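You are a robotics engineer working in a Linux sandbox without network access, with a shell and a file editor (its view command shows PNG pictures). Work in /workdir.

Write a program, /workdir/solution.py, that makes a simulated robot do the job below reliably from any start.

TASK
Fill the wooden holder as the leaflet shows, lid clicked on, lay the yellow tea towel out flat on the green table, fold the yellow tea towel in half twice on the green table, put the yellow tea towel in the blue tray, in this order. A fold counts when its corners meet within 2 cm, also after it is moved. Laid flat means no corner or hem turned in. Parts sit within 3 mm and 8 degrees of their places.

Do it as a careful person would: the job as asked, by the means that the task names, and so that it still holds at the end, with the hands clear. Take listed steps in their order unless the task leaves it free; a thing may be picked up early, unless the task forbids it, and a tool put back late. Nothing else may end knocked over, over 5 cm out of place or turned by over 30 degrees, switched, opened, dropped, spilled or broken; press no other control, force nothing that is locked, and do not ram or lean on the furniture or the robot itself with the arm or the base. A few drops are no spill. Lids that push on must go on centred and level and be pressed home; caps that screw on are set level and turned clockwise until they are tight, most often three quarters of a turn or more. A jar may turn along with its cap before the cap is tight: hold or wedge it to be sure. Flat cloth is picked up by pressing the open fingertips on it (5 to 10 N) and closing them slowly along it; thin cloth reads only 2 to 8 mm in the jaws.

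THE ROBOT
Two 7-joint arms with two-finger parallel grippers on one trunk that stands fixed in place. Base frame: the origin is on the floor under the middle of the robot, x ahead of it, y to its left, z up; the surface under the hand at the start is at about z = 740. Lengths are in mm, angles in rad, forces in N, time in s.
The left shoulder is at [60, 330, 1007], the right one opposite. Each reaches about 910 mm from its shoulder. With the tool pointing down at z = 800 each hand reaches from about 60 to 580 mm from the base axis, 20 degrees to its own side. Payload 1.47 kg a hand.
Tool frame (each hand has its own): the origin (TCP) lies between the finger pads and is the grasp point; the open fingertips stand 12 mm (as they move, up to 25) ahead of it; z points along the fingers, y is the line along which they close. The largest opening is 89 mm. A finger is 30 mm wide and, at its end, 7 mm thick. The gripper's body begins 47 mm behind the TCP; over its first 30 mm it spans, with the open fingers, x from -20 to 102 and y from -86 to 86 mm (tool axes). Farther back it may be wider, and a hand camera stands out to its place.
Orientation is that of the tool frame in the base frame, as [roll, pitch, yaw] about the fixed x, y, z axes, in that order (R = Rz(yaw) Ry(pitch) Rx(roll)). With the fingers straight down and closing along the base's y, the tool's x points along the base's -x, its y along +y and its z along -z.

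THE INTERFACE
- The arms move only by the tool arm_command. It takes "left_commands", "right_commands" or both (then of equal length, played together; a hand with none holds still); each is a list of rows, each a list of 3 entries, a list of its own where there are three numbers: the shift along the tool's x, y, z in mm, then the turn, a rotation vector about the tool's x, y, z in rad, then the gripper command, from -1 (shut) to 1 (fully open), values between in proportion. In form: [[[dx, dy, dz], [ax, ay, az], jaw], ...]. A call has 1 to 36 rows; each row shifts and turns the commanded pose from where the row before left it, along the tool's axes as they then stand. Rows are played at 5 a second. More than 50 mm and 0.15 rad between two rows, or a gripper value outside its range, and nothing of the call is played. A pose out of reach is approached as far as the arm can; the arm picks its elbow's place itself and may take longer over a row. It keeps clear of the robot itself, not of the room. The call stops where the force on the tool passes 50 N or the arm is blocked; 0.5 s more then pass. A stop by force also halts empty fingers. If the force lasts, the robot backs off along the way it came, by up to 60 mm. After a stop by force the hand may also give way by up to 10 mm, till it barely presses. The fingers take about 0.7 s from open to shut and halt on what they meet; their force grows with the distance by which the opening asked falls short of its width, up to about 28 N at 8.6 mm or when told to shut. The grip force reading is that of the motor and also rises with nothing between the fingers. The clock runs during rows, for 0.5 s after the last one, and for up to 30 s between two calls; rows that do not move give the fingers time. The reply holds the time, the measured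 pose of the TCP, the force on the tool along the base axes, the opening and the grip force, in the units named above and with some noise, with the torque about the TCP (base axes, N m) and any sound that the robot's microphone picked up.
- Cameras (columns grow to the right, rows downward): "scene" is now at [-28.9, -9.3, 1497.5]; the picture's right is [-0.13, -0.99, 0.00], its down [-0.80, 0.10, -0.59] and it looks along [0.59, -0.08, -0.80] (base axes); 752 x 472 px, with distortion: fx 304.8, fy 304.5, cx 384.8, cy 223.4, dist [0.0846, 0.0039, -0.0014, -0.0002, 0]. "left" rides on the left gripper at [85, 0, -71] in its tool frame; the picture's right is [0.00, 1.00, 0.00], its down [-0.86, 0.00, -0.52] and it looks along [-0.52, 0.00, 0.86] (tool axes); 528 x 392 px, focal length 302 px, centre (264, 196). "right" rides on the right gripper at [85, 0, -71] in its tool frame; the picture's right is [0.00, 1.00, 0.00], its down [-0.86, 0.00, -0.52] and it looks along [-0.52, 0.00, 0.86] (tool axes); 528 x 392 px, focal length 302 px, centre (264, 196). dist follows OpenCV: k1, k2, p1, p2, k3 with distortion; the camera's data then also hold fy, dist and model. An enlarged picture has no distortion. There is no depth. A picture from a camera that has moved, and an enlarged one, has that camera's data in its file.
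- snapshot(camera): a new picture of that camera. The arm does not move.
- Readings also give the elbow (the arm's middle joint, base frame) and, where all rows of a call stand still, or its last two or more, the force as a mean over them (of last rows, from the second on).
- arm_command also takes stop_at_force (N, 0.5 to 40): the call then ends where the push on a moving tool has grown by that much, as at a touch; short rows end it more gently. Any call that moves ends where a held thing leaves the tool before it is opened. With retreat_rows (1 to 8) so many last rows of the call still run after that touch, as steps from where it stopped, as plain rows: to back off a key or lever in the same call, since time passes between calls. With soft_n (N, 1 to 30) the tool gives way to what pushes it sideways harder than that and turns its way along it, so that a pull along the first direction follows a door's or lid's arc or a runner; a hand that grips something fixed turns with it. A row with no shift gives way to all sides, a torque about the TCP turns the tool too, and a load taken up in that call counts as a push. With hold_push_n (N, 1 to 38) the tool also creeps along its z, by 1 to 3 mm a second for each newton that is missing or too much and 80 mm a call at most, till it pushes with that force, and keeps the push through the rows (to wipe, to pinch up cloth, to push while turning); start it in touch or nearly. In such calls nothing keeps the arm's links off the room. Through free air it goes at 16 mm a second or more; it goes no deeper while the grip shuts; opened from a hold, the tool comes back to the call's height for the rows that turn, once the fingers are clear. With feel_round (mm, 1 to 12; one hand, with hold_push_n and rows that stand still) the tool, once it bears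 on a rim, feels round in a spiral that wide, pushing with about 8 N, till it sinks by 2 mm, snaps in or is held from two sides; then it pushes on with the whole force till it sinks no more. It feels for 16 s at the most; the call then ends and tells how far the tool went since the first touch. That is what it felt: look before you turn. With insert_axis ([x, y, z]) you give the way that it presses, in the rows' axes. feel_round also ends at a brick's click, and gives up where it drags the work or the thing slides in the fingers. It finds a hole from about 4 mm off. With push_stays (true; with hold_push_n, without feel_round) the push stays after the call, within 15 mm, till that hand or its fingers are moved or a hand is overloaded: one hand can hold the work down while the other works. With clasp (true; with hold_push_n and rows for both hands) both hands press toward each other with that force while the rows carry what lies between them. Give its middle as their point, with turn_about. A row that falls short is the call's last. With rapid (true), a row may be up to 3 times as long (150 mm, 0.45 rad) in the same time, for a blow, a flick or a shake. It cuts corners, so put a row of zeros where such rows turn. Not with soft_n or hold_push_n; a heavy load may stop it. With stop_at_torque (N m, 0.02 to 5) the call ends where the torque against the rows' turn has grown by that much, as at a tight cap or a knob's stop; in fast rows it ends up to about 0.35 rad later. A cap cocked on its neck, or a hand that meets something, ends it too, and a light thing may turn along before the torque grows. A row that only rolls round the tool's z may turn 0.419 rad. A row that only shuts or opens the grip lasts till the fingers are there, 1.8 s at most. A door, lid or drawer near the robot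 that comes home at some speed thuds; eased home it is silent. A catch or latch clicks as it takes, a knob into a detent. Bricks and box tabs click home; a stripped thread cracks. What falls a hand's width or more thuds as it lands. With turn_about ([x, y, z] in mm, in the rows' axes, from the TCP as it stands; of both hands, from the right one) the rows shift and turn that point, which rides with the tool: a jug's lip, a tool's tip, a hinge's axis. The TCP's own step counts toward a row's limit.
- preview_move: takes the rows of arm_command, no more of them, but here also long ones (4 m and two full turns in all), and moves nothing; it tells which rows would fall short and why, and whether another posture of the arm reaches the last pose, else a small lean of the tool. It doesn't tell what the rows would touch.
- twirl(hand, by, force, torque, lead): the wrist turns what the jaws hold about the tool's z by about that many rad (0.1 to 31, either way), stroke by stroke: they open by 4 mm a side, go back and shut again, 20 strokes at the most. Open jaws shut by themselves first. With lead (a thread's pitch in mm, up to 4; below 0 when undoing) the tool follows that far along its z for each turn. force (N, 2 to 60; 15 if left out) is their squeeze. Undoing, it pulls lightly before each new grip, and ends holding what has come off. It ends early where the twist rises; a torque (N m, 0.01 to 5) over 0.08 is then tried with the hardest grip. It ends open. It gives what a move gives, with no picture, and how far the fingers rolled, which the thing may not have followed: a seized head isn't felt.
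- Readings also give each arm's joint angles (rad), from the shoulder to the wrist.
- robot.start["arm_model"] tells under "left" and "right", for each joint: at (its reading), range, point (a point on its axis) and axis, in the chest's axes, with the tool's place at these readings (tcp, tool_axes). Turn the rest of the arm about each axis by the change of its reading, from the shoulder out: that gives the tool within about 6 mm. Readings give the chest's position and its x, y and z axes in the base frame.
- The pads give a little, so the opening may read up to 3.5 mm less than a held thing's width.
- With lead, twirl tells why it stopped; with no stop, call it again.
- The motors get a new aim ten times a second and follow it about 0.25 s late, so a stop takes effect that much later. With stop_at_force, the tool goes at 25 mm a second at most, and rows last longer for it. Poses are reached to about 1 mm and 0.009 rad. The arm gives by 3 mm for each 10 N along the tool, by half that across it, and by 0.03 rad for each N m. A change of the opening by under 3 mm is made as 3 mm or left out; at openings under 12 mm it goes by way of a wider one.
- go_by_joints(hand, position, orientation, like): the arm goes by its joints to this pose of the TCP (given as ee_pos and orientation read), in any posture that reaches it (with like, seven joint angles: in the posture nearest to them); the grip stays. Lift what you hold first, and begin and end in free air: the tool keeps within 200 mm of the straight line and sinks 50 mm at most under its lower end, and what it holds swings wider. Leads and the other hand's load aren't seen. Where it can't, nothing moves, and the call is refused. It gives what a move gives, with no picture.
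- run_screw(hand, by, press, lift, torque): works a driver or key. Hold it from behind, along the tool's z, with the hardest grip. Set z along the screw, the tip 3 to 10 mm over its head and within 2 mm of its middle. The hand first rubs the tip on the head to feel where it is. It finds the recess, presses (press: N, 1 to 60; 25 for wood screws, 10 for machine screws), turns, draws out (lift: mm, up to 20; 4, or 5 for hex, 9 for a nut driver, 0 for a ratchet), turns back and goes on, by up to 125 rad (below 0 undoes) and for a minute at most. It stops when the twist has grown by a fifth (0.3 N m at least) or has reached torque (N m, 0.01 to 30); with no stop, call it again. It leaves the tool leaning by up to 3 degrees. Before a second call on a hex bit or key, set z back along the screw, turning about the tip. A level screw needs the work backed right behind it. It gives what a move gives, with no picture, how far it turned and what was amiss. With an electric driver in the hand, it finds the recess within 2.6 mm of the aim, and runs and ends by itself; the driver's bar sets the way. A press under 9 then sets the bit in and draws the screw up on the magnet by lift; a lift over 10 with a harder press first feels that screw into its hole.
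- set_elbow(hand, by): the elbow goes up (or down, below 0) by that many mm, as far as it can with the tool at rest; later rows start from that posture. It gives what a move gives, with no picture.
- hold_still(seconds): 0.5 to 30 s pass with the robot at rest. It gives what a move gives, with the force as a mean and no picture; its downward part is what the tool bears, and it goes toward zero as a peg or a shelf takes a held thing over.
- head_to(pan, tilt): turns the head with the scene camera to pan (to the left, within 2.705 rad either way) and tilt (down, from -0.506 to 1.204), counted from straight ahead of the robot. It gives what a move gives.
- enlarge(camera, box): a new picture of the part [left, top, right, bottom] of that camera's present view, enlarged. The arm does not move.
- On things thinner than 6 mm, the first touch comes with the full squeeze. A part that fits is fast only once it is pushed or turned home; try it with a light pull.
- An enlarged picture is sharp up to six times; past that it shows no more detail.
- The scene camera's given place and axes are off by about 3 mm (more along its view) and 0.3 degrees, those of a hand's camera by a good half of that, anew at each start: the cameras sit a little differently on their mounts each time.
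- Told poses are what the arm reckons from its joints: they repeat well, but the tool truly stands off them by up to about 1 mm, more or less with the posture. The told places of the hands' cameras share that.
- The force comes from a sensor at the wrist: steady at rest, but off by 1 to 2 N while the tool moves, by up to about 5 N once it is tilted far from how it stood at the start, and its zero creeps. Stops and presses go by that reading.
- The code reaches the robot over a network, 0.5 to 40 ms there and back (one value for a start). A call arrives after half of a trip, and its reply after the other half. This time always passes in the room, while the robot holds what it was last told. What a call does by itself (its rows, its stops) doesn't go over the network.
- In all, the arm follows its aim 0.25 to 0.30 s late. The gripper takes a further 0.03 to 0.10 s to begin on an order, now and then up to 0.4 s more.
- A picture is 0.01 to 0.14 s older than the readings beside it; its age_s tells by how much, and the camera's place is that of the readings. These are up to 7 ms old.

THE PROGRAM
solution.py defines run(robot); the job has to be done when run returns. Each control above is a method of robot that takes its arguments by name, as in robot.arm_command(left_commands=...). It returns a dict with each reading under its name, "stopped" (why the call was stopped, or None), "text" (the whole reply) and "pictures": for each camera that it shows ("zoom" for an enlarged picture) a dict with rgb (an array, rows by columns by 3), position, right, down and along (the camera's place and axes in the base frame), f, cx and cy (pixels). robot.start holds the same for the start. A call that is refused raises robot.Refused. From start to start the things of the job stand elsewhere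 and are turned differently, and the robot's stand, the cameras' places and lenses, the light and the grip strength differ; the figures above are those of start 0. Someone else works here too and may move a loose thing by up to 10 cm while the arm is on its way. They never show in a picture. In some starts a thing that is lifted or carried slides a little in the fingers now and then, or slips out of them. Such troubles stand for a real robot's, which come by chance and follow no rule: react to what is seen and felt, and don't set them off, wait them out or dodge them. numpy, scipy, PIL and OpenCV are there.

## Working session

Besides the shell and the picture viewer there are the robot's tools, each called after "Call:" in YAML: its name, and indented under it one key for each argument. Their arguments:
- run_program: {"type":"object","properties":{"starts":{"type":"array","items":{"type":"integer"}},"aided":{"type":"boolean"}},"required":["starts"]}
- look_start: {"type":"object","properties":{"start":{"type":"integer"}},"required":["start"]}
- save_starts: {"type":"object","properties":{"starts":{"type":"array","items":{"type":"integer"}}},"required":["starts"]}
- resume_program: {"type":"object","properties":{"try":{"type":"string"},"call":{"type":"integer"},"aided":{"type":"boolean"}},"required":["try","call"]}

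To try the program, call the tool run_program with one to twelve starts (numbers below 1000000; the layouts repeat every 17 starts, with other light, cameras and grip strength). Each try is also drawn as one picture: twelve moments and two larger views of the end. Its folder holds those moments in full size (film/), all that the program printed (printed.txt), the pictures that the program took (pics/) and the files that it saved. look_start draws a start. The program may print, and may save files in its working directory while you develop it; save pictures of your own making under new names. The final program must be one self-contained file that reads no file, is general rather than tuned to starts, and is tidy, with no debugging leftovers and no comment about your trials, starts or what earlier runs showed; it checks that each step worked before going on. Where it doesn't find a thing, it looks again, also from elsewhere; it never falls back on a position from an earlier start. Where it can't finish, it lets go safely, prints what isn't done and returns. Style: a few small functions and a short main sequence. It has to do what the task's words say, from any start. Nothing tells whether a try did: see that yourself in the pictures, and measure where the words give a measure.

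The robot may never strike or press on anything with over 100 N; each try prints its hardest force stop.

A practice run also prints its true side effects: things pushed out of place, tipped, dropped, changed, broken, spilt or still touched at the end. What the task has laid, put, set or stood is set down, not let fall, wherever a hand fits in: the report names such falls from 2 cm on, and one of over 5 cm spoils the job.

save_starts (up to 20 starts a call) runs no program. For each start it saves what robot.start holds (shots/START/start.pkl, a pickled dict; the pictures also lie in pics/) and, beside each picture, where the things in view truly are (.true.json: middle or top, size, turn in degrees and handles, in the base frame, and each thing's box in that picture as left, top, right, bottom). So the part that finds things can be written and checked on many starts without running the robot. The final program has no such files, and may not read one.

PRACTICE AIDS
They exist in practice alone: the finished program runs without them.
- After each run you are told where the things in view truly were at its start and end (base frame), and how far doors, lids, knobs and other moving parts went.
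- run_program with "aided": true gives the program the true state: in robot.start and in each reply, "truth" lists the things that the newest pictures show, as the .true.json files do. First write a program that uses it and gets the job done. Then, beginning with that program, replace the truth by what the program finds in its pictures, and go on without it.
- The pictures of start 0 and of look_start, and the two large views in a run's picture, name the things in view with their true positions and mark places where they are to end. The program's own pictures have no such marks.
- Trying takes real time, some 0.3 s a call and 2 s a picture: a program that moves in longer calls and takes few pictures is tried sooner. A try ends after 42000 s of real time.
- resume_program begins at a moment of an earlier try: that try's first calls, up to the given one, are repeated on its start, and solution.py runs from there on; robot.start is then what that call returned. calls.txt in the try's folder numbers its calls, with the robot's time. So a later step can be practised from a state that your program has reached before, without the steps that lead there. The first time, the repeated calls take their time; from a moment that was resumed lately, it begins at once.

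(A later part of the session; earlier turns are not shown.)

Call:
look_start:
  start: 1

```text
time: 0.0
left_ee_pos: [471.1, 360.5, 1047.1]
left_orientation: [3.141, 0.002, 3.141]
left_contact_force: [0.0, 0.0, 0.0]
left_torque: [0.0, 0.0, 0.0]
left_grip_width: 88.9
left_grip_force: 0.1
left_joint angles: [-1.232, -0.45, 0.955, 2.037, 0.37, 1.388, 2.744]
left_elbow: [67.1, 221.1, 1284.0]
right_ee_pos: [533.6, -22.2, 1009.9]
right_orientation: [3.141, 0.0, -3.142]
right_contact_force: [0.0, 0.0, 0.0]
right_torque: [0.0, 0.0, 0.0]
right_grip_width: 88.9
right_grip_force: 0.0
right_joint angles: [0.14, 0.344, 0.534, 1.525, -0.178, 1.321, -2.45]
right_elbow: [196.0, -284.0, 1267.9]
chest position: [0.1, 0.2, 1007.0]
chest axes: [[1.0, 0.0, 0.0], [0.0, 1.0, 0.0], [0.0, 0.0, 1.0]]
head pan, tilt: [0.003, 0.909]
pictures: runs/002_start1/pics/000_scene.png, runs/002_start1/pics/000_right.png, runs/002_start1/pics/000_left.png
```

```bash
cd /workdir && cat > solution.py <<'EOF'
import numpy as np, time, os, sys
from scipy.spatial.transform import Rotation as Rot

def pose(r, h):
    return np.array(r[h+'_ee_pos']), Rot.from_euler('xyz', r[h+'_orientation']).as_matrix()

def down(yaw=0.0):
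    return Rot.from_euler('z', yaw).as_matrix() @ np.diag([-1., 1., -1.])

def rows_to(p, R, p2, R2, jaw, step=45, ang=0.14):
    rv = Rot.from_matrix(R.T @ R2).as_rotvec()
    n = max(1, int(np.ceil(max(np.linalg.norm(p2-p)/step, np.linalg.norm(rv)/ang))))
    out = []
    Rc = R.copy()
    for i in range(n):
        out.append([list(map(float, Rc.T @ (p2-p)/n)), list(map(float, rv/n)), jaw])
        Rc = Rc @ Rot.from_rotvec(rv/n).as_matrix()
    return out

def run(robot):
    print(os.getcwd(), os.listdir('.'), sys.version)
    print([a for a in dir(robot) if not a.startswith('_')])
    r = robot.start
    T = {t['name']: t for t in r['truth']} if isinstance(r['truth'], list) else r['truth']
    print(T.keys())
    t0 = time.time()
    z = robot.enlarge(camera='scene', box=[150, 35, 360, 175])
    print('enlarge', time.time()-t0, z['text'], {k: (v if k != 'rgb' else v.shape) for k, v in z['pictures']['zoom'].items()})
    H = np.array(T['wooden holder']['centre'])
    p, R = pose(r, 'left')
    t0 = time.time()
    r = robot.arm_command(left_commands=rows_to(p, R, np.array([H[0]-60, H[1], 900]), down(0), 1.0))
    print('move', time.time()-t0, r['text'], list(r.keys()), list(r.get('pictures', {}).keys()))
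    t0 = time.time()
    s = robot.snapshot(camera='left')
    print('snap', time.time()-t0, s['text'], list(s.keys()))
    z = robot.enlarge(camera='left', box=[100, 50, 428, 294])
    print('enlarge', time.time()-t0, z['text'], {k: (v if k != 'rgb' else v.shape) for k, v in z['pictures']['zoom'].items()})
    p, R = pose(r, 'left')
    R2 = Rot.from_euler('y', -0.5).as_matrix() @ down(0)
    r = robot.arm_command(left_commands=rows_to(p, R, np.array([H[0]-40, H[1], 950]), R2, 1.0))
    print(r['text'])
    s = robot.snapshot(camera='left')
    z = robot.enlarge(camera='left', box=[64, 50, 464, 350])
    z = robot.enlarge(camera='scene', box=[150, 35, 260, 105])
    z = robot.enlarge(camera='scene', box=[250, 35, 360, 105])
    z = robot.enlarge(camera='scene', box=[150, 95, 260, 175])
    z = robot.enlarge(camera='scene', box=[250, 95, 360, 175])
    z = robot.enlarge(camera='scene', box=[325, 155, 465, 275])
EOF
```

```text
(no output)
```

Call:
run_program:
  starts: [1]
  aided: true

```text
start 1: the program ran to its end; ended at 5 s after 12 calls; force stops 0; side effects: none; picture: runs/003_start1/film.png
truly, at the start (base frame, mm): wooden holder middle [656.0, 262.0, 769.0], turned -85.0 degrees; large pastry ring middle [508.0, 341.0, 748.0], turned -175.0 degrees; medium pastry ring middle [394.0, 538.0, 748.0], turned 17.0 degrees; small pastry ring middle [486.0, 130.0, 748.0], turned 95.0 degrees; tiny pastry ring middle [547.0, 471.0, 748.0], turned 55.0 degrees; round cake stamp middle [461.0, 425.0, 765.0], turned 66.0 degrees; square cake stamp middle [559.0, 185.0, 765.0], turned 27.0 degrees; triangular cake stamp middle [427.0, 334.0, 765.0], turned -67.0 degrees; oblong cake stamp middle [418.0, 231.0, 765.0], turned 119.0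 degrees; dye pot middle [356.0, 446.0, 755.0], turned 173.0 degrees; dye pot lid middle [505.0, 551.0, 746.0], turned 38.0 degrees; yellow tea towel middle [574.0, -35.0, 758.0], its own corners [[475.0, -40.0, 741.0], [525.0, -146.0, 755.0], [757.0, 0.0, 741.0], [674.0, 132.0, 743.0]], 32% lying open; green table top [665.0, 0.0, 740.0], turned -90.0 degrees; tray top [617.0, -296.0, 744.0], turned -106.0 degrees; blue tray middle [617.0, -296.0, 752.0], turned -106.0 degrees; holder leaflet middle [851.0, 328.0, 873.0], turned -85.0 degrees
truly, at the end (base frame, mm): wooden holder middle [656.0, 262.0, 769.0], turned -85.0 degrees; large pastry ring middle [508.0, 341.0, 748.0], turned -175.0 degrees; small pastry ring middle [486.0, 130.0, 748.0], turned 95.0 degrees; tiny pastry ring middle [547.0, 471.0, 748.0], turned 55.0 degrees; round cake stamp middle [461.0, 425.0, 765.0], turned 66.0 degrees; square cake stamp middle [559.0, 185.0, 765.0], turned 27.0 degrees; triangular cake stamp middle [427.0, 334.0, 765.0], turned -67.0 degrees; oblong cake stamp middle [418.0, 231.0, 765.0], turned 119.0 degrees; dye pot middle [356.0, 446.0, 755.0], turned 173.0 degrees; yellow tea towel middle [574.0, -35.0, 758.0], its own corners [[475.0, -40.0, 741.0], [525.0, -146.0, 755.0], [757.0, 0.0, 741.0], [674.0, 132.0, 743.0]], 32% lying open; tray top [617.0, -296.0, 744.0], turned -106.0 degrees; holder leaflet middle [851.0, 328.0, 873.0], turned -85.0 degrees; blue tray middle [617.0, -296.0, 752.0], turned -106.0 degrees
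gb': (472, 752, 3)}
move 1.790827989578247 time: 2.3
left_ee_pos: [596.3, 263.2, 900.1]
left_orientation: [3.141, 0.002, 3.141]
left_contact_force: [0.0, 0.1, 0.0]
left_torque: [-0.02, 0.0, 0.0]
left_grip_width: 88.9
left_grip_force: 0.0
left_joint angles: [-2.037, -0.621, 1.96, 1.827, 0.635, 1.134, 2.843]
left_elbow: [187.1, 184.9, 1234.0]
right_ee_pos: [533.6, -22.3, 1009.9]
right_orientation: [3.141, 0.0, -3.142]
right_contact_force: [-0.3, 0.3, 0.0]
right_torque: [-0.05, -0.05, 0.0]
right_grip_width: 88.9
right_grip_force: 0.0
right_joint angles: [0.14, 0.344, 0.534, 1.525, -0.178, 1.321, -2.45]
right_elbow: [196.0, -284.0, 1267.9]
left joints allow a turn about the tool's z of: [6.283, -0.349]
chest position: [0.1, 0.2, 1007.0]
chest axes: [[1.0, 0.0, 0.0], [0.0, 1.0, 0.0], [0.0, 0.0, 1.0]]
head pan, tilt: [0.003, 0.909] ['stopped', 'text', 'time', 'left_ee_pos', 'left_orientation', 'left_contact_force', 'left_torque', 'left_grip_width', 'left_grip_force', 'left_joint angles', 'left_elbow', 'right_ee_pos', 'right_orientation', 'right_contact_force', 'right_torque', 'right_grip_width', 'right_grip_force', 'right_joint angles', 'right_elbow', "left joints allow a turn about the tool's z of", 'chest position', 'chest axes', 'head pan, tilt', 'truth', 'pictures'] []
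snap 0.3447229862213135 taken ['stopped', 'text', 'taken', 'truth', 'pictures']
enlarge 0.6389222145080566 1.61 times; it has an f, cx and cy of its own {'position': array([511.2, 263.4, 970.6]), 'right': array([1.2e-03, 1.0e+00, 5.0e-04]), 'down': array([ 0.8546, -0.0013,  0.5193]), 'along': array([ 5.193e-01, -2.000e-04, -8.546e-01]), 'f': 484.5, 'cx': 264.0, 'cy': 234.6, 'age_s': 0.109, 'rgb': (392, 528, 3)}
time: 4.5
left_ee_pos: [616.7, 260.7, 950.2]
left_orientation: [-3.14, 0.494, 3.142]
left_contact_force: [-1.1, 0.3, -1.5]
left_torque: [-0.05, -0.25, -0.04]
left_grip_width: 88.9
left_grip_force: 0.1
left_joint angles: [-1.597, -0.415, 1.691, 2.185, 0.714, 0.492, 2.782]
left_elbow: [115.0, 207.0, 1273.0]
right_ee_pos: [533.6, -22.2, 1009.9]
right_orientation: [3.141, 0.0, -3.142]
right_contact_force: [0.0, 0.0, 0.1]
right_torque: [0.0, 0.0, 0.0]
right_grip_width: 88.9
right_grip_force: 0.0
right_joint angles: [0.14, 0.344, 0.534, 1.525, -0.178, 1.321, -2.45]
right_elbow: [196.0, -284.0, 1267.9]
left joints allow a turn about the tool's z of: [6.283, -0.524]
chest position: [0.1, 0.2, 1007.0]
chest axes: [[1.0, 0.0, 0.0], [0.0, 1.0, 0.0], [0.0, 0.0, 1.0]]
head pan, tilt: [0.003, 0.909]
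```

```bash
cd /workdir && ls -R runs/003_start1; head -c 1500 runs/003_start1/printed.txt; cat runs/003_start1/calls.txt | cut -c1-300
```

```text
runs/003_start1:
calls.txt
film
film.png
pics
printed.txt
solution.py

runs/003_start1/film:
00_0s.png
01_0s.png
02_0s.png
03_0s.png
04_0s.png
05_0s.png
06_5s.png
07_5s.png
08_5s.png
09_5s.png
10_5s.png
11_5s.png

runs/003_start1/pics:
000_left.json
000_left.png
000_right.json
000_right.png
000_scene.json
000_scene.png
001_zoom.json
001_zoom.png
003_left.json
003_left.png
004_zoom.json
004_zoom.png
006_left.json
006_left.png
007_zoom.json
007_zoom.png
008_zoom.json
008_zoom.png
009_zoom.json
009_zoom.png
010_zoom.json
010_zoom.png
011_zoom.json
011_zoom.png
012_zoom.json
012_zoom.png
/workdir/runs/003_start1 ['.link', 'solution.py', 'printed.txt', 'pics'] 3.13.15 (main, Aug  5 2026, 12:25:43) [GCC 15.3.0]
['Refused', 'start']
dict_keys(['wooden holder', 'large pastry ring', 'medium pastry ring', 'small pastry ring', 'tiny pastry ring', 'round cake stamp', 'square cake stamp', 'triangular cake stamp', 'oblong cake stamp', 'dye pot', 'dye pot lid', 'yellow tea towel', 'green table', 'tray', 'blue tray', 'holder leaflet'])
enlarge 0.6822805404663086 3.42 times; it has an f, cx and cy of its own {'position': array([-2.7000e+01,  3.0000e-01,  1.4993e+03]), 'right': array([ 0.0043, -1.    ,  0.    ]), 'down': array([-0.7892, -0.0034, -0.6142]), 'along': array([ 0.6142,  0.0027, -0.7892]), 'f': 1338.4, 'cx': 806.9, 'cy': 631.5, 'age_s': 0.111, 'rgb': (472, 752, 3)}
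move 1.790827989578247 time: 2.3
left_ee_pos: [596.3, 263.2, 900.1]
left_orientation: [3.141, 0.002, 3.141]
left_contact_force: [0.0, 0.1, 0.0]
left_torque: [-0.02, 0.0, 0.0]
left_grip_width: 88.9
left_grip_force: 0.0
left_joint angles: [-2.037, -0.621, 1.96, 1.827, 0.635, 1.134, 2.843]
left_elbow: [187.1, 184.9, 1234.0]
right_ee_pos: [533.6, -22.3, 1009.9]
right_orientation: [3.141, 0.0, -3.142]
right_contact_force: [-0.3, 0.3, 0.0]
right_torque: [-0.05, -0.05, 0.0]
right_grip_width: 88.9
right_grip_force: 0.0
right_joint angles: [0.14, 0.344, 0.534, 1.525, -0.178, 1.321, -2.45]
right_elbow: [196.0, -284.0, 1267.9]
left joints allow a turn about the tool's z of: [6.283, -0.349]
chest position: [0.1, 1 0.0 s enlarge
2 2.3 s arm_command
3 2.4 s snapshot
4 2.4 s enlarge
5 4.5 s arm_command
6 4.5 s snapshot
7 4.5 s enlarge
8 4.6 s enlarge
9 4.6 s enlarge
10 4.6 s enlarge
11 4.6 s enlarge
12 4.7 s enlarge
```

View /workdir/runs/003_start1/film.png

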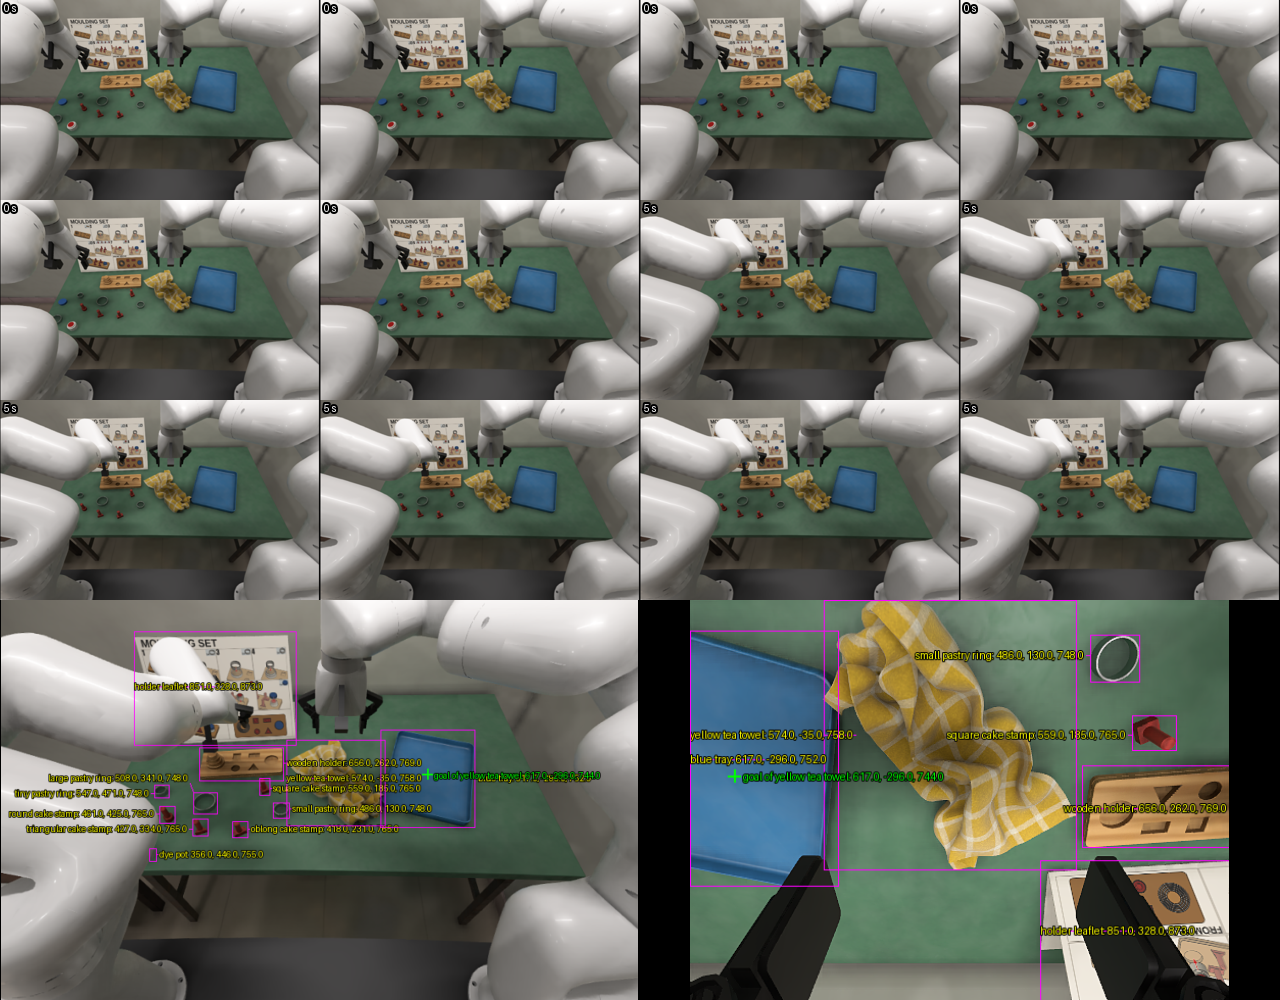

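View /workdir/runs/003_start1/pics/001_zoom.png

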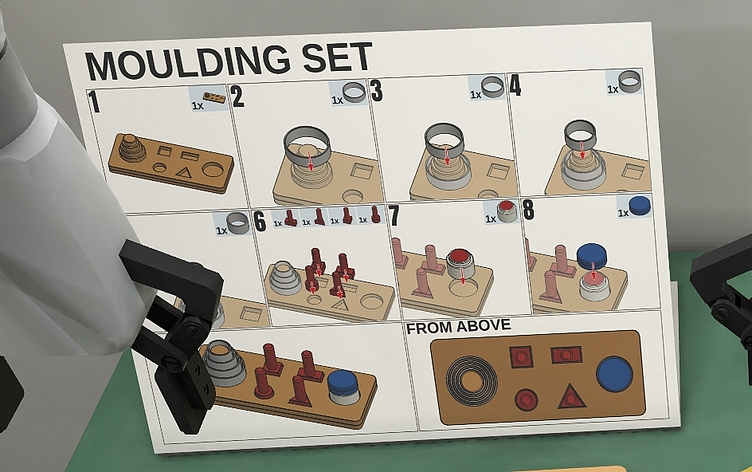

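View /workdir/runs/003_start1/pics/004_zoom.png

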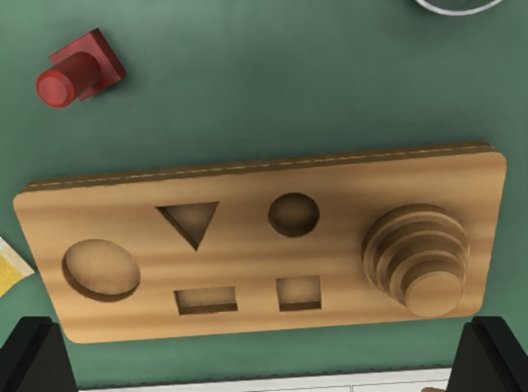

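View /workdir/runs/003_start1/pics/003_left.png

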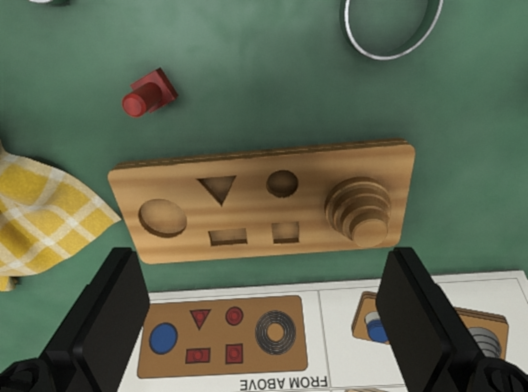

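View /workdir/runs/003_start1/pics/007_zoom.png

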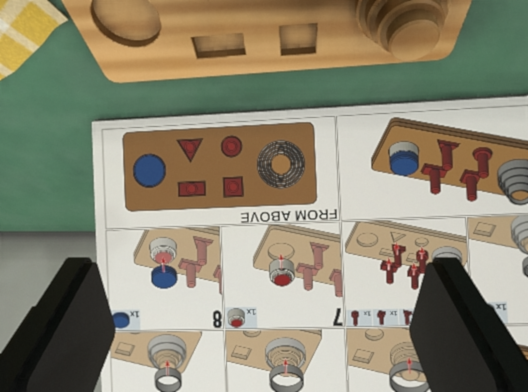

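View /workdir/runs/003_start1/pics/012_zoom.png

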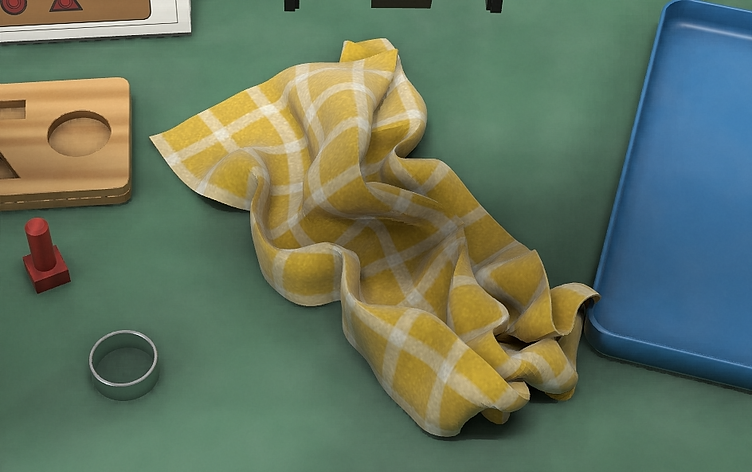

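```bash
mkdir -p /workdir/dev && cd /workdir/dev && cat > kin.py <<'EOF'
import numpy as np, pickle
from scipy.spatial.transform import Rotation as Rot
from scipy.optimize import least_squares
d=pickle.load(open('/workdir/shots/0/start.pkl','rb'))
AM=d['arm_model']
def fk(h,q,full=False):
    m=AM[h]; R=np.eye(3); t=np.zeros(3); pts=[]
    for a,p,q0,qi in zip(m['axis'],m['point'],m['at'],q):
        a=np.array(a)/np.linalg.norm(a); p=np.array(p)
        pts.append(R@p+t+[0,0,1007])
        Ri=Rot.from_rotvec(a*(qi-q0)).as_matrix()
        t=R@(p-Ri@p)+t; R=R@Ri
    out=(R@m['tcp']+t+[0,0,1007], R@np.array(m['tool_axes']).T)
    return out+(np.array(pts),) if full else out
def down(yaw=0.0):
    return Rot.from_euler('z', yaw).as_matrix() @ np.diag([-1., 1., -1.])
def ik(h,p,R,q0):
    lo,hi=np.array(AM[h]['range']).T
    def f(q):
        a,b=fk(h,q)
        return np.r_[a-p,300*Rot.from_matrix(b.T@R).as_rotvec(),0.01*(q-q0)]
    s=least_squares(f,np.clip(q0,lo+.01,hi-.01),bounds=(lo,hi))
    return s.x,np.linalg.norm(s.fun[:6])
if __name__=='__main__':
    for h in AM:
        print(h,np.round(fk(h,np.zeros(7),True)[2],1),np.round(fk(h,np.zeros(7))[0],1),np.round(fk(h,np.zeros(7))[1],2))
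    for i in range(17):
        s=pickle.load(open(f'/workdir/shots/{i}/start.pkl','rb'))
        print(i,s['left_joint angles'],s['right_joint angles'],np.round(fk('left',s['left_joint angles'])[0]-s['left_ee_pos'],1))
    for z in (750,800,900,1000,1100,1200):
      for tilt in (0,0.2,0.4):
        for x in range(600,1000,5):
            q,e=ik('right',np.array([x,-330,z]),Rot.from_euler('y',-tilt).as_matrix()@down(0),np.array([0,.8,0,2,0,1,-3.0]))
            if e>1: print(z,tilt,x-5-60); break
EOF
python3 kin.py
```

```text
left [[  60.   330.  1007. ]
 [  60.   330.  1007. ]
 [  60.   330.  1300. ]
 [ 112.5  330.  1300. ]
 [  34.9  330.  1642.5]
 [  34.9  330.  1642.5]
 [ -41.1  330.1 1739.6]] [ -41.2  330.  1889.4] [[-1. -0.  0.]
 [ 0. -1. -0.]
 [ 0. -0.  1.]]
right [[  60.  -330.  1007. ]
 [  60.  -330.  1007. ]
 [  60.  -330.  1300. ]
 [ 112.5 -330.1 1300. ]
 [  35.1 -330.  1642.5]
 [  35.1 -330.  1642.5]
 [ -41.  -330.  1739.5]] [ -41.  -330.  1889.3] [[-1.  0.  0.]
 [-0. -1.  0.]
 [ 0.  0.  1.]]
0 [1.456, -0.621, -0.878, 2.192, -0.473, 1.398, -2.372] [0.648, -0.211, 0.026, 2.004, 0.005, 1.349, -2.47] [0.1 0.4 0.1]
1 [-1.232, -0.45, 0.955, 2.037, 0.37, 1.388, 2.744] [0.14, 0.344, 0.534, 1.525, -0.178, 1.321, -2.45] [-0.  -0.4 -0.4]
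2 [-1.318, -0.351, 0.904, 2.019, 0.279, 1.354, 2.634] [0.459, 0.038, 0.145, 1.95, -0.007, 1.154, -2.536] [-0.1  0.3  0.3]
3 [0.473, -0.527, -0.337, 2.251, -0.169, 1.395, -2.934] [0.593, -0.106, -0.087, 2.077, -0.01, 1.171, -2.63] [-0.2 -0.2  0.6]
4 [0.937, -0.602, -0.648, 2.248, -0.351, 1.405, -2.7] [0.515, 0.033, 0.099, 1.789, -0.003, 1.319, -2.527] [-0.1  0.4  0. ]
5 [1.536, -0.393, -1.34, 1.983, -0.401, 1.278, -2.806] [0.531, -0.087, -0.007, 2.009, 0.0, 1.22, -2.618] [-0.4 -0.4 -0.1]
6 [1.278, -0.658, -0.972, 2.239, -0.545, 1.349, -2.59] [1.457, -0.302, -0.904, 2.129, -0.253, 1.213, -2.477] [-0.1  0.4 -0. ]
7 [1.412, -0.831, -0.791, 2.208, -0.557, 1.585, -2.339] [0.016, 0.227, 0.524, 1.62, -0.115, 1.326, -2.587] [-0.1 -0.2  0.1]
8 [1.168, -0.853, -0.717, 2.138, -0.524, 1.698, -2.566] [0.428, 0.082, 0.229, 1.674, -0.019, 1.388, -2.484] [-0.2 -0.  -0.5]
9 [1.576, -1.063, -0.852, 2.049, -0.757, 1.861, -2.335] [1.115, -0.204, -0.59, 2.046, -0.119, 1.269, -2.574] [-0.1  0.5 -0.5]
10 [1.382, -0.62, -0.81, 2.161, -0.438, 1.449, -2.412] [1.084, -0.375, -0.4, 2.072, -0.145, 1.419, -2.409] [-0.3 -0.  -0.1]
11 [1.258, -0.41, -0.728, 2.105, -0.276, 1.356, -2.51] [1.684, -0.429, -1.075, 1.899, -0.377, 1.466, -2.45] [-0.3  0.1  0. ]
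12 [1.358, -0.984, -0.77, 2.175, -0.628, 1.751, -2.407] [0.77, -0.243, -0.099, 1.944, -0.024, 1.44, -2.466] [-0.6 -0.2 -0.3]
13 [0.623, -0.464, -0.281, 2.171, -0.126, 1.421, -2.752] [1.517, -0.333, -0.904, 1.95, -0.264, 1.407, -2.456] [-0.   0.2 -0.3]
14 [0.644, -0.391, -0.262, 2.066, -0.099, 1.454, -2.73] [0.972, -0.182, -0.452, 1.977, -0.082, 1.328, -2.595] [-0.1  0.   0.3]
15 [1.094, -0.288, -0.787, 2.171, -0.22, 1.185, -2.73] [0.7, -0.236, -0.035, 2.033, -0.009, 1.347, -2.473] [ 0.1 -0.  -0.2]
16 [1.311, -0.614, -0.899, 2.243, -0.482, 1.34, -2.51] [0.874, -0.3, -0.213, 2.042, -0.063, 1.395, -2.459] [-0.  -0.1 -0.4]
750 0 725
750 0.2 770
750 0.4 810
800 0 720
800 0.2 770
800 0.4 815
900 0 710
900 0.2 760
900 0.4 805
1000 0 675
1000 0.2 735
1000 0.4 785
1100 0 625
1100 0.2 685
1100 0.4 745
1200 0 550
1200 0.2 615
1200 0.4 685
```

```bash
cd /workdir/dev && cat > explib.py <<'EOF'
import numpy as np, time, os, sys, pickle
import cv2
from scipy.spatial.transform import Rotation as Rot

def down(yaw=0.0, tilt=0.0):
    return Rot.from_euler('z', yaw).as_matrix() @ Rot.from_euler('y', -tilt).as_matrix() @ np.diag([-1., 1., -1.])

class Rig:
    def __init__(s, robot):
        s.robot = robot; s.r = robot.start; s.truth = {}
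        s.note(robot.start)
        s.cmd = {h: s.pose(h) for h in ('left', 'right')}
        s.jaw = {h: (1.0 if s.r[h+'_grip_width'] > 80 else -1.0 if s.r[h+'_grip_width'] < 12 else s.r[h+'_grip_width']/44.5-1) for h in s.cmd}
    def note(s, r):
        if 'left_ee_pos' in r: s.r = r
        for t in r.get('truth') or []: s.truth[t['name']] = t
        return r
    def pose(s, h):
        return np.array(s.r[h+'_ee_pos']), Rot.from_euler('xyz', s.r[h+'_orientation']).as_matrix()
    def show(s, tag, h):
        r = s.r
        print(f"{tag} t={r['time']} {h} pos={r[h+'_ee_pos']} cmd={np.round(s.cmd[h][0],1)} ori={r[h+'_orientation']} F={r[h+'_contact_force']} w={r[h+'_grip_width']} gf={r[h+'_grip_force']} q={r[h+'_joint angles']} stop={r['stopped']} real={s.dt:.1f}", flush=True)
    def play(s, paths, **kw):
        """paths: hand -> list of (p, R, jaw)"""
        n = max(len(v) for v in paths.values())
        t0 = time.time()
        for a in range(0, n, 36):
            args = {}
            for h, path in paths.items():
                path = path + [path[-1]]*(n-len(path))
                p, R = s.cmd[h]; rows = []
                for p2, R2, j in path[a:a+36]:
                    rows.append([(R.T@(p2-p)).tolist(), Rot.from_matrix(R.T@R2).as_rotvec().tolist(), float(j)])
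                    p, R = p2, R2
                args[h+'_commands'] = rows; s.cmd[h] = (p, R); s.jaw[h] = j
            r = s.note(s.robot.arm_command(**args, **kw))
            if r['stopped']:
                for h in paths: s.cmd[h] = s.pose(h)
                break
        s.dt = time.time()-t0
        return r
    def steps(s, h, p, R, step, ang):
        p0, R0 = s.cmd[h]
        p = p0 if p is None else np.array(p, float); R = R0 if R is None else R
        rv = Rot.from_matrix(R0.T@R).as_rotvec()
        return max(1, int(np.ceil(max(np.linalg.norm(p-p0)/step, np.linalg.norm(rv)/ang))))
    def line(s, h, p, R, jaw, n):
        p0, R0 = s.cmd[h]
        p = p0 if p is None else np.array(p, float); R = R0 if R is None else R
        jaw = s.jaw[h] if jaw is None else jaw
        rv = Rot.from_matrix(R0.T@R).as_rotvec()
        return [(p0+(p-p0)*k/n, R0@Rot.from_rotvec(rv*k/n).as_matrix(), jaw) for k in range(1, n+1)]
    def move(s, h, p=None, R=None, jaw=None, step=45, ang=0.14, wait=0, **kw):
        path = s.line(h, p, R, jaw, s.steps(h, p, R, step, ang))
        return s.play({h: path+[path[-1]]*wait}, **kw)
    def move2(s, L, Rr, step=45, ang=0.14, wait=0, **kw):
        g = dict(left=L, right=Rr)
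        n = max(s.steps(h, v[0], v[1], step, ang) for h, v in g.items())
        P = {h: s.line(h, v[0], v[1], v[2] if len(v) > 2 else None, n) for h, v in g.items()}
        return s.play({h: v+[v[-1]]*wait for h, v in P.items()}, **kw)
    def snap(s, c):
        return s.note(s.robot.snapshot(camera=c))['pictures'][c]
    def zoom_at(s, pt, half=110):
        c = s.snap('scene') if not hasattr(s, 'sc') else s.sc
        s.sc = c
        d = np.array(pt)-c['position']
        u = c['cx']+c['f']*(d@c['right'])/(d@c['along']); v = c['cy']+c['f']*(d@c['down'])/(d@c['along'])
        hv = half*472/752
        u = np.clip(u, half, 752-half); v = np.clip(v, hv, 472-hv)
        return s.note(s.robot.enlarge(camera='scene', box=[int(u-half), int(v-hv), int(u+half), int(v+hv)]))['pictures']['zoom']
    def towel(s):
        t = s.truth['yellow tea towel']
        print('   towel', t.get('own_corners'), t.get('top_z'), t.get('lies_open'), {k: v for k, v in t.items() if k not in ('own_corners', 'top_z', 'lies_open', 'box', 'name', 'corners')}, flush=True)
        return np.array(t['own_corners'])
EOF
cat > e1.py <<'EOF'
def run(robot):
    g = Rig(robot)
    C = g.towel()
    h = 'right'
    g.move(h, [450, -100, 900], down(0)); g.show('a', h)
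    g.note(robot.hold_still(seconds=1)); g.show('held', h)
    g.move(h); g.show('zero', h)
    c = C[0]; mid = np.array(g.truth['yellow tea towel']['centre'])
    d = (mid-c)[:2]; d /= np.linalg.norm(d)
    p = c[:2]+15*d
    yaw = np.arctan2(d[1], d[0])
    print('yaw', yaw)
    g.move(h, [*p, 800], down(yaw), jaw=0.0, wait=2); g.show('above', h)
    g.snap(h)
    g.move(h, [*p, 740], step=5, stop_at_force=5); g.show('touch', h); print(g.r['text'])
    g.snap(h)
    P, R = g.cmd[h]
    g.play({h: [(P, R, j) for j in np.linspace(0, -1, 10)]+[(P, R, -1)]*3}, hold_push_n=7); g.show('pinch', h); print(g.r['text'])
    g.snap(h)
    g.cmd[h] = g.pose(h)
    g.move(h, [*p, 850], step=20); g.show('lift', h)
    g.snap(h); g.zoom_at([*p, 800]); g.towel()
    g.move(h, [560, -60, 1000], down(0), step=25); g.show('lift', h)
    g.snap(h); g.zoom_at([560, -60, 880]); g.towel()
    g.move(h, [560, -60, 1200], down(0), step=25, wait=5); g.show('lift', h)
    g.snap(h); g.snap('scene'); g.zoom_at([560, -60, 1000], 200); g.towel()
EOF
cat explib.py e1.py > ../solution.py
```

```text
(no output)
```

Call:
run_program:
  starts: [14]
  aided: true

```text
start 14: the program ran to its end; ended at 23 s after 20 calls; force stops 0; side effects: ms towel is still touched; picture: runs/004_start14/film.png
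truly, at the start (base frame, mm): wooden holder middle [684.0, 386.0, 769.0], turned -90.0 degrees; large pastry ring middle [432.0, 34.0, 748.0], turned 30.0 degrees; medium pastry ring middle [626.0, 139.0, 748.0], turned -53.0 degrees; small pastry ring middle [415.0, 147.0, 748.0], turned 141.0 degrees; tiny pastry ring middle [561.0, 416.0, 748.0], turned -170.0 degrees; round cake stamp middle [550.0, 491.0, 765.0], turned 56.0 degrees; square cake stamp middle [518.0, 170.0, 765.0], turned -93.0 degrees; triangular cake stamp middle [391.0, 252.0, 765.0], turned -90.0 degrees; oblong cake stamp middle [559.0, 268.0, 765.0], turned -130.0 degrees; dye pot middle [585.0, 345.0, 755.0], turned 0.0 degrees; dye pot lid middle [483.0, 286.0, 746.0], turned 12.0 degrees; yellow tea towel middle [629.0, -91.0, 760.0], its own corners [[531.0, -128.0, 741.0], [621.0, -206.0, 754.0], [764.0, -40.0, 741.0], [644.0, 44.0, 741.0]], 26% lying open; green table top [715.0, -50.0, 740.0], turned -90.0 degrees; tray top [556.0, -425.0, 744.0], turned -89.0 degrees; blue tray middle [556.0, -425.0, 752.0], turned -89.0 degrees
truly, at the end (base frame, mm): wooden holder middle [684.0, 386.0, 769.0], turned -90.0 degrees; large pastry ring middle [432.0, 34.0, 748.0], turned 30.0 degrees; medium pastry ring middle [626.0, 139.0, 748.0], turned -53.0 degrees; small pastry ring middle [415.0, 147.0, 748.0], turned 141.0 degrees; tiny pastry ring middle [561.0, 416.0, 748.0], turned -170.0 degrees; round cake stamp middle [550.0, 491.0, 765.0], turned 56.0 degrees; square cake stamp middle [518.0, 170.0, 765.0], turned -93.0 degrees; triangular cake stamp middle [391.0, 252.0, 765.0], turned -90.0 degrees; oblong cake stamp middle [559.0, 268.0, 765.0], turned -130.0 degrees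; dye pot middle [585.0, 345.0, 755.0], turned 0.0 degrees; dye pot lid middle [483.0, 286.0, 746.0], turned 12.0 degrees; yellow tea towel middle [590.0, -66.0, 1004.0], its own corners [[511.0, -53.0, 1069.0], [571.0, -25.0, 918.0], [633.0, -83.0, 785.0], [586.0, -26.0, 860.0]], 10% lying open; tray top [556.0, -425.0, 744.0], turned -89.0 degrees
nts allow a turn about the tool's z of: [6.283, -0.524]
chest position: [-0.1, 0.0, 1007.1]
chest axes: [[1.0, 0.0, 0.0], [0.0, 1.0, 0.0], [0.0, 0.0, 1.0]]
head pan, tilt: [-0.077, 0.89]
stopped in row 9 (right hand): the force on the tool changed by as much as was asked; the commanded pose now lies on the row's line, as far along as the tool got
pinch t=17.2 right pos=[546.9, -122.3, 770.7] cmd=[ 546.4 -122.2  770.2] ori=[-3.137, 0.007, -2.778] F=[-0.5, -0.2, 7.0] w=6.8 gf=7.8 q=[0.208, 0.494, 0.206, 2.004, -0.168, 0.654, -2.983] stop=None real=44.5
time: 17.2
left_ee_pos: [409.0, 216.2, 1087.3]
left_orientation: [-3.141, 0.0, 3.141]
left_contact_force: [-0.1, 0.2, -0.1]
left_mean force: [-0.18, 0.16, -0.13]
left_torque: [-0.02, -0.01, 0.0]
left_grip_width: 88.7
left_grip_force: 0.0
left_joint angles: [0.644, -0.391, -0.262, 2.066, -0.099, 1.454, -2.73]
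left_elbow: [17.0, 379.9, 1296.9]
right_ee_pos: [546.9, -122.3, 770.7]
right_orientation: [-3.137, 0.007, -2.778]
right_contact_force: [-0.5, -0.2, 7.0]
right_mean force: [-0.12, -0.55, 6.89]
right_torque: [0.0, 0.0, 0.0]
right_grip_width: 6.8
right_grip_force: 7.8
right_joint angles: [0.208, 0.494, 0.206, 2.004, -0.168, 0.654, -2.983]
right_elbow: [238.0, -282.0, 1240.9]
right joints allow a turn about the tool's z of: [6.283, -0.524]
chest position: [-0.2, 0.0, 1007.1]
chest axes: [[1.0, 0.0, 0.0001], [0.0, 1.0, 0.0], [-0.0001, 0.0, 1.0]]
head pan, tilt: [-0.077, 0.89]
lift t=18.5 right pos=[544.1, -122.7, 845.6] cmd=[ 545.  -122.7  850. ] ori=[-3.138, -0.002, -2.777] F=[0.0, -0.2, -0.5] w=2.7 gf=27.3 q=[0.171, 0.346, 0.251, 1.976, -0.119, 0.836, -3.019] stop=None real=8.4
   towel [[528.0, -118.0, 741.0], [645.0, -241.0, 741.0], [764.0, -40.0, 741.0], [646.0, 47.0, 741.0]] 838.0 0.31 {'centre': [627.0, -89.0, 768.0]}
lift t=20.5 right pos=[560.6, -61.1, 995.1] cmd=[ 560.  -60. 1000.] ori=[3.138, -0.007, 3.138] F=[0.0, 0.0, -0.8] w=2.4 gf=27.9 q=[0.276, 0.333, 0.262, 1.543, -0.082, 1.283, -2.592] stop=None real=11.5
   towel [[509.0, -56.0, 882.0], [576.0, -7.0, 741.0], [765.0, -41.0, 741.0], [651.0, 59.0, 741.0]] 986.0 0.23 {'centre': [621.0, -58.0, 835.0]}
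lift t=22.9 right pos=[562.0, -61.1, 1180.4] cmd=[ 560.  -60. 1200.] ori=[3.138, -0.005, 3.138] F=[0.1, -0.2, -0.7] w=2.4 gf=27.8 q=[0.429, 0.703, 0.248, 0.38, -0.175, 2.068, -2.602] stop=None real=13.8
   towel [[511.0, -53.0, 1069.0], [571.0, -25.0, 918.0], [632.0, -83.0, 785.0], [587.0, -26.0, 860.0]] 1171.0 0.1 {'centre': [590.0, -66.0, 1004.0]}
```

```bash
cd /workdir && grep -E "t=|towel" runs/004_start14/printed.txt; cat > dev/mont.py <<'EOF'
import sys, cv2, numpy as np, glob
def mont(files, out, cols=3, w=528):
    ims=[]
    for f in files:
        im=cv2.imread(f) if isinstance(f,str) else f
        im=cv2.resize(im,(w,int(im.shape[0]*w/im.shape[1])),interpolation=cv2.INTER_AREA)
        if isinstance(f,str): cv2.putText(im,f.split('/')[-1][:-4],(5,18),0,0.55,(0,0,255),2)
        ims.append(im)
    rows=[]
    for i in range(0,len(ims),cols):
        r=ims[i:i+cols]; H=max(x.shape[0] for x in r)
        r=[np.pad(x,((0,H-x.shape[0]),(0,0),(0,0))) for x in r]+[np.zeros((H,w,3),np.uint8)]*(cols-len(r))
        rows.append(np.hstack(r))
    cv2.imwrite(out,np.vstack(rows))
if __name__=='__main__':
    mont(sys.argv[3:], '/workdir/view/m.png', int(sys.argv[1]), int(sys.argv[2]))
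EOF
ls runs/004_start14/pics/*.png; python3 dev/mont.py 3 500 $(ls runs/004_start14/pics/*.png | tail -n +4)
```

```text
   towel [[531.0, -128.0, 741.0], [621.0, -206.0, 754.0], [764.0, -40.0, 741.0], [644.0, 44.0, 741.0]] 814.0 0.26 {'centre': [629.0, -91.0, 760.0]}
a t=1.4 right pos=[450.4, -100.0, 900.1] cmd=[ 450. -100.  900.] ori=[-3.14, 0.0, 3.142] F=[0.0, -0.2, 0.2] w=88.7 gf=0.1 q=[0.962, 0.031, -0.431, 2.211, 0.016, 0.902, -2.621] stop=None real=0.8
held t=2.9 right pos=[450.3, -100.2, 899.9] cmd=[ 450. -100.  900.] ori=[3.141, 0.0, -3.14] F=[-0.1, 0.0, 0.1] w=88.7 gf=0.0 q=[0.962, 0.03, -0.431, 2.215, 0.016, 0.901, -2.621] stop=None real=0.8
zero t=3.6 right pos=[450.3, -100.2, 899.9] cmd=[ 450. -100.  900.] ori=[3.141, 0.0, -3.14] F=[0.0, 0.1, 0.0] w=88.7 gf=0.0 q=[0.962, 0.03, -0.431, 2.215, 0.016, 0.901, -2.621] stop=None real=0.4
above t=5.3 right pos=[545.9, -122.5, 799.9] cmd=[ 545.  -122.7  800. ] ori=[-3.14, 0.0, -2.784] F=[-0.1, 0.1, 0.0] w=44.5 gf=0.1 q=[0.325, 0.422, 0.084, 1.998, -0.056, 0.721, -3.056] stop=None real=2.8
touch t=7.6 right pos=[546.4, -122.2, 770.2] cmd=[ 546.4 -122.2  770.2] ori=[-3.135, 0.005, -2.784] F=[0.3, 0.1, 2.3] w=44.5 gf=0.9 q=[0.211, 0.492, 0.201, 2.005, -0.169, 0.654, -2.976] stop=stopped in row 9 (right hand): the force on the tool changed by as much as was asked; the commanded pose now lies on the row's line, as far along as the tool got real=7.0
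pinch t=17.2 right pos=[546.9, -122.3, 770.7] cmd=[ 546.4 -122.2  770.2] ori=[-3.137, 0.007, -2.778] F=[-0.5, -0.2, 7.0] w=6.8 gf=7.8 q=[0.208, 0.494, 0.206, 2.004, -0.168, 0.654, -2.983] stop=None real=44.5
lift t=18.5 right pos=[544.1, -122.7, 845.6] cmd=[ 545.  -122.7  850. ] ori=[-3.138, -0.002, -2.777] F=[0.0, -0.2, -0.5] w=2.7 gf=27.3 q=[0.171, 0.346, 0.251, 1.976, -0.119, 0.836, -3.019] stop=None real=8.4
   towel [[528.0, -118.0, 741.0], [645.0, -241.0, 741.0], [764.0, -40.0, 741.0], [646.0, 47.0, 741.0]] 838.0 0.31 {'centre': [627.0, -89.0, 768.0]}
lift t=20.5 right pos=[560.6, -61.1, 995.1] cmd=[ 560.  -60. 1000.] ori=[3.138, -0.007, 3.138] F=[0.0, 0.0, -0.8] w=2.4 gf=27.9 q=[0.276, 0.333, 0.262, 1.543, -0.082, 1.283, -2.592] stop=None real=11.5
   towel [[509.0, -56.0, 882.0], [576.0, -7.0, 741.0], [765.0, -41.0, 741.0], [651.0, 59.0, 741.0]] 986.0 0.23 {'centre': [621.0, -58.0, 835.0]}
lift t=22.9 right pos=[562.0, -61.1, 1180.4] cmd=[ 560.  -60. 1200.] ori=[3.138, -0.005, 3.138] F=[0.1, -0.2, -0.7] w=2.4 gf=27.8 q=[0.429, 0.703, 0.248, 0.38, -0.175, 2.068, -2.602] stop=None real=13.8
   towel [[511.0, -53.0, 1069.0], [571.0, -25.0, 918.0], [632.0, -83.0, 785.0], [587.0, -26.0, 860.0]] 1171.0 0.1 {'centre': [590.0, -66.0, 1004.0]}
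runs/004_start14/pics/000_left.png
runs/004_start14/pics/000_right.png
runs/004_start14/pics/000_scene.png
runs/004_start14/pics/006_right.png
runs/004_start14/pics/008_right.png
runs/004_start14/pics/011_right.png
runs/004_start14/pics/013_right.png
runs/004_start14/pics/014_scene.png
runs/004_start14/pics/015_zoom.png
runs/004_start14/pics/017_right.png
runs/004_start14/pics/018_zoom.png
runs/004_start14/pics/020_right.png
runs/004_start14/pics/021_scene.png
runs/004_start14/pics/022_zoom.png
```

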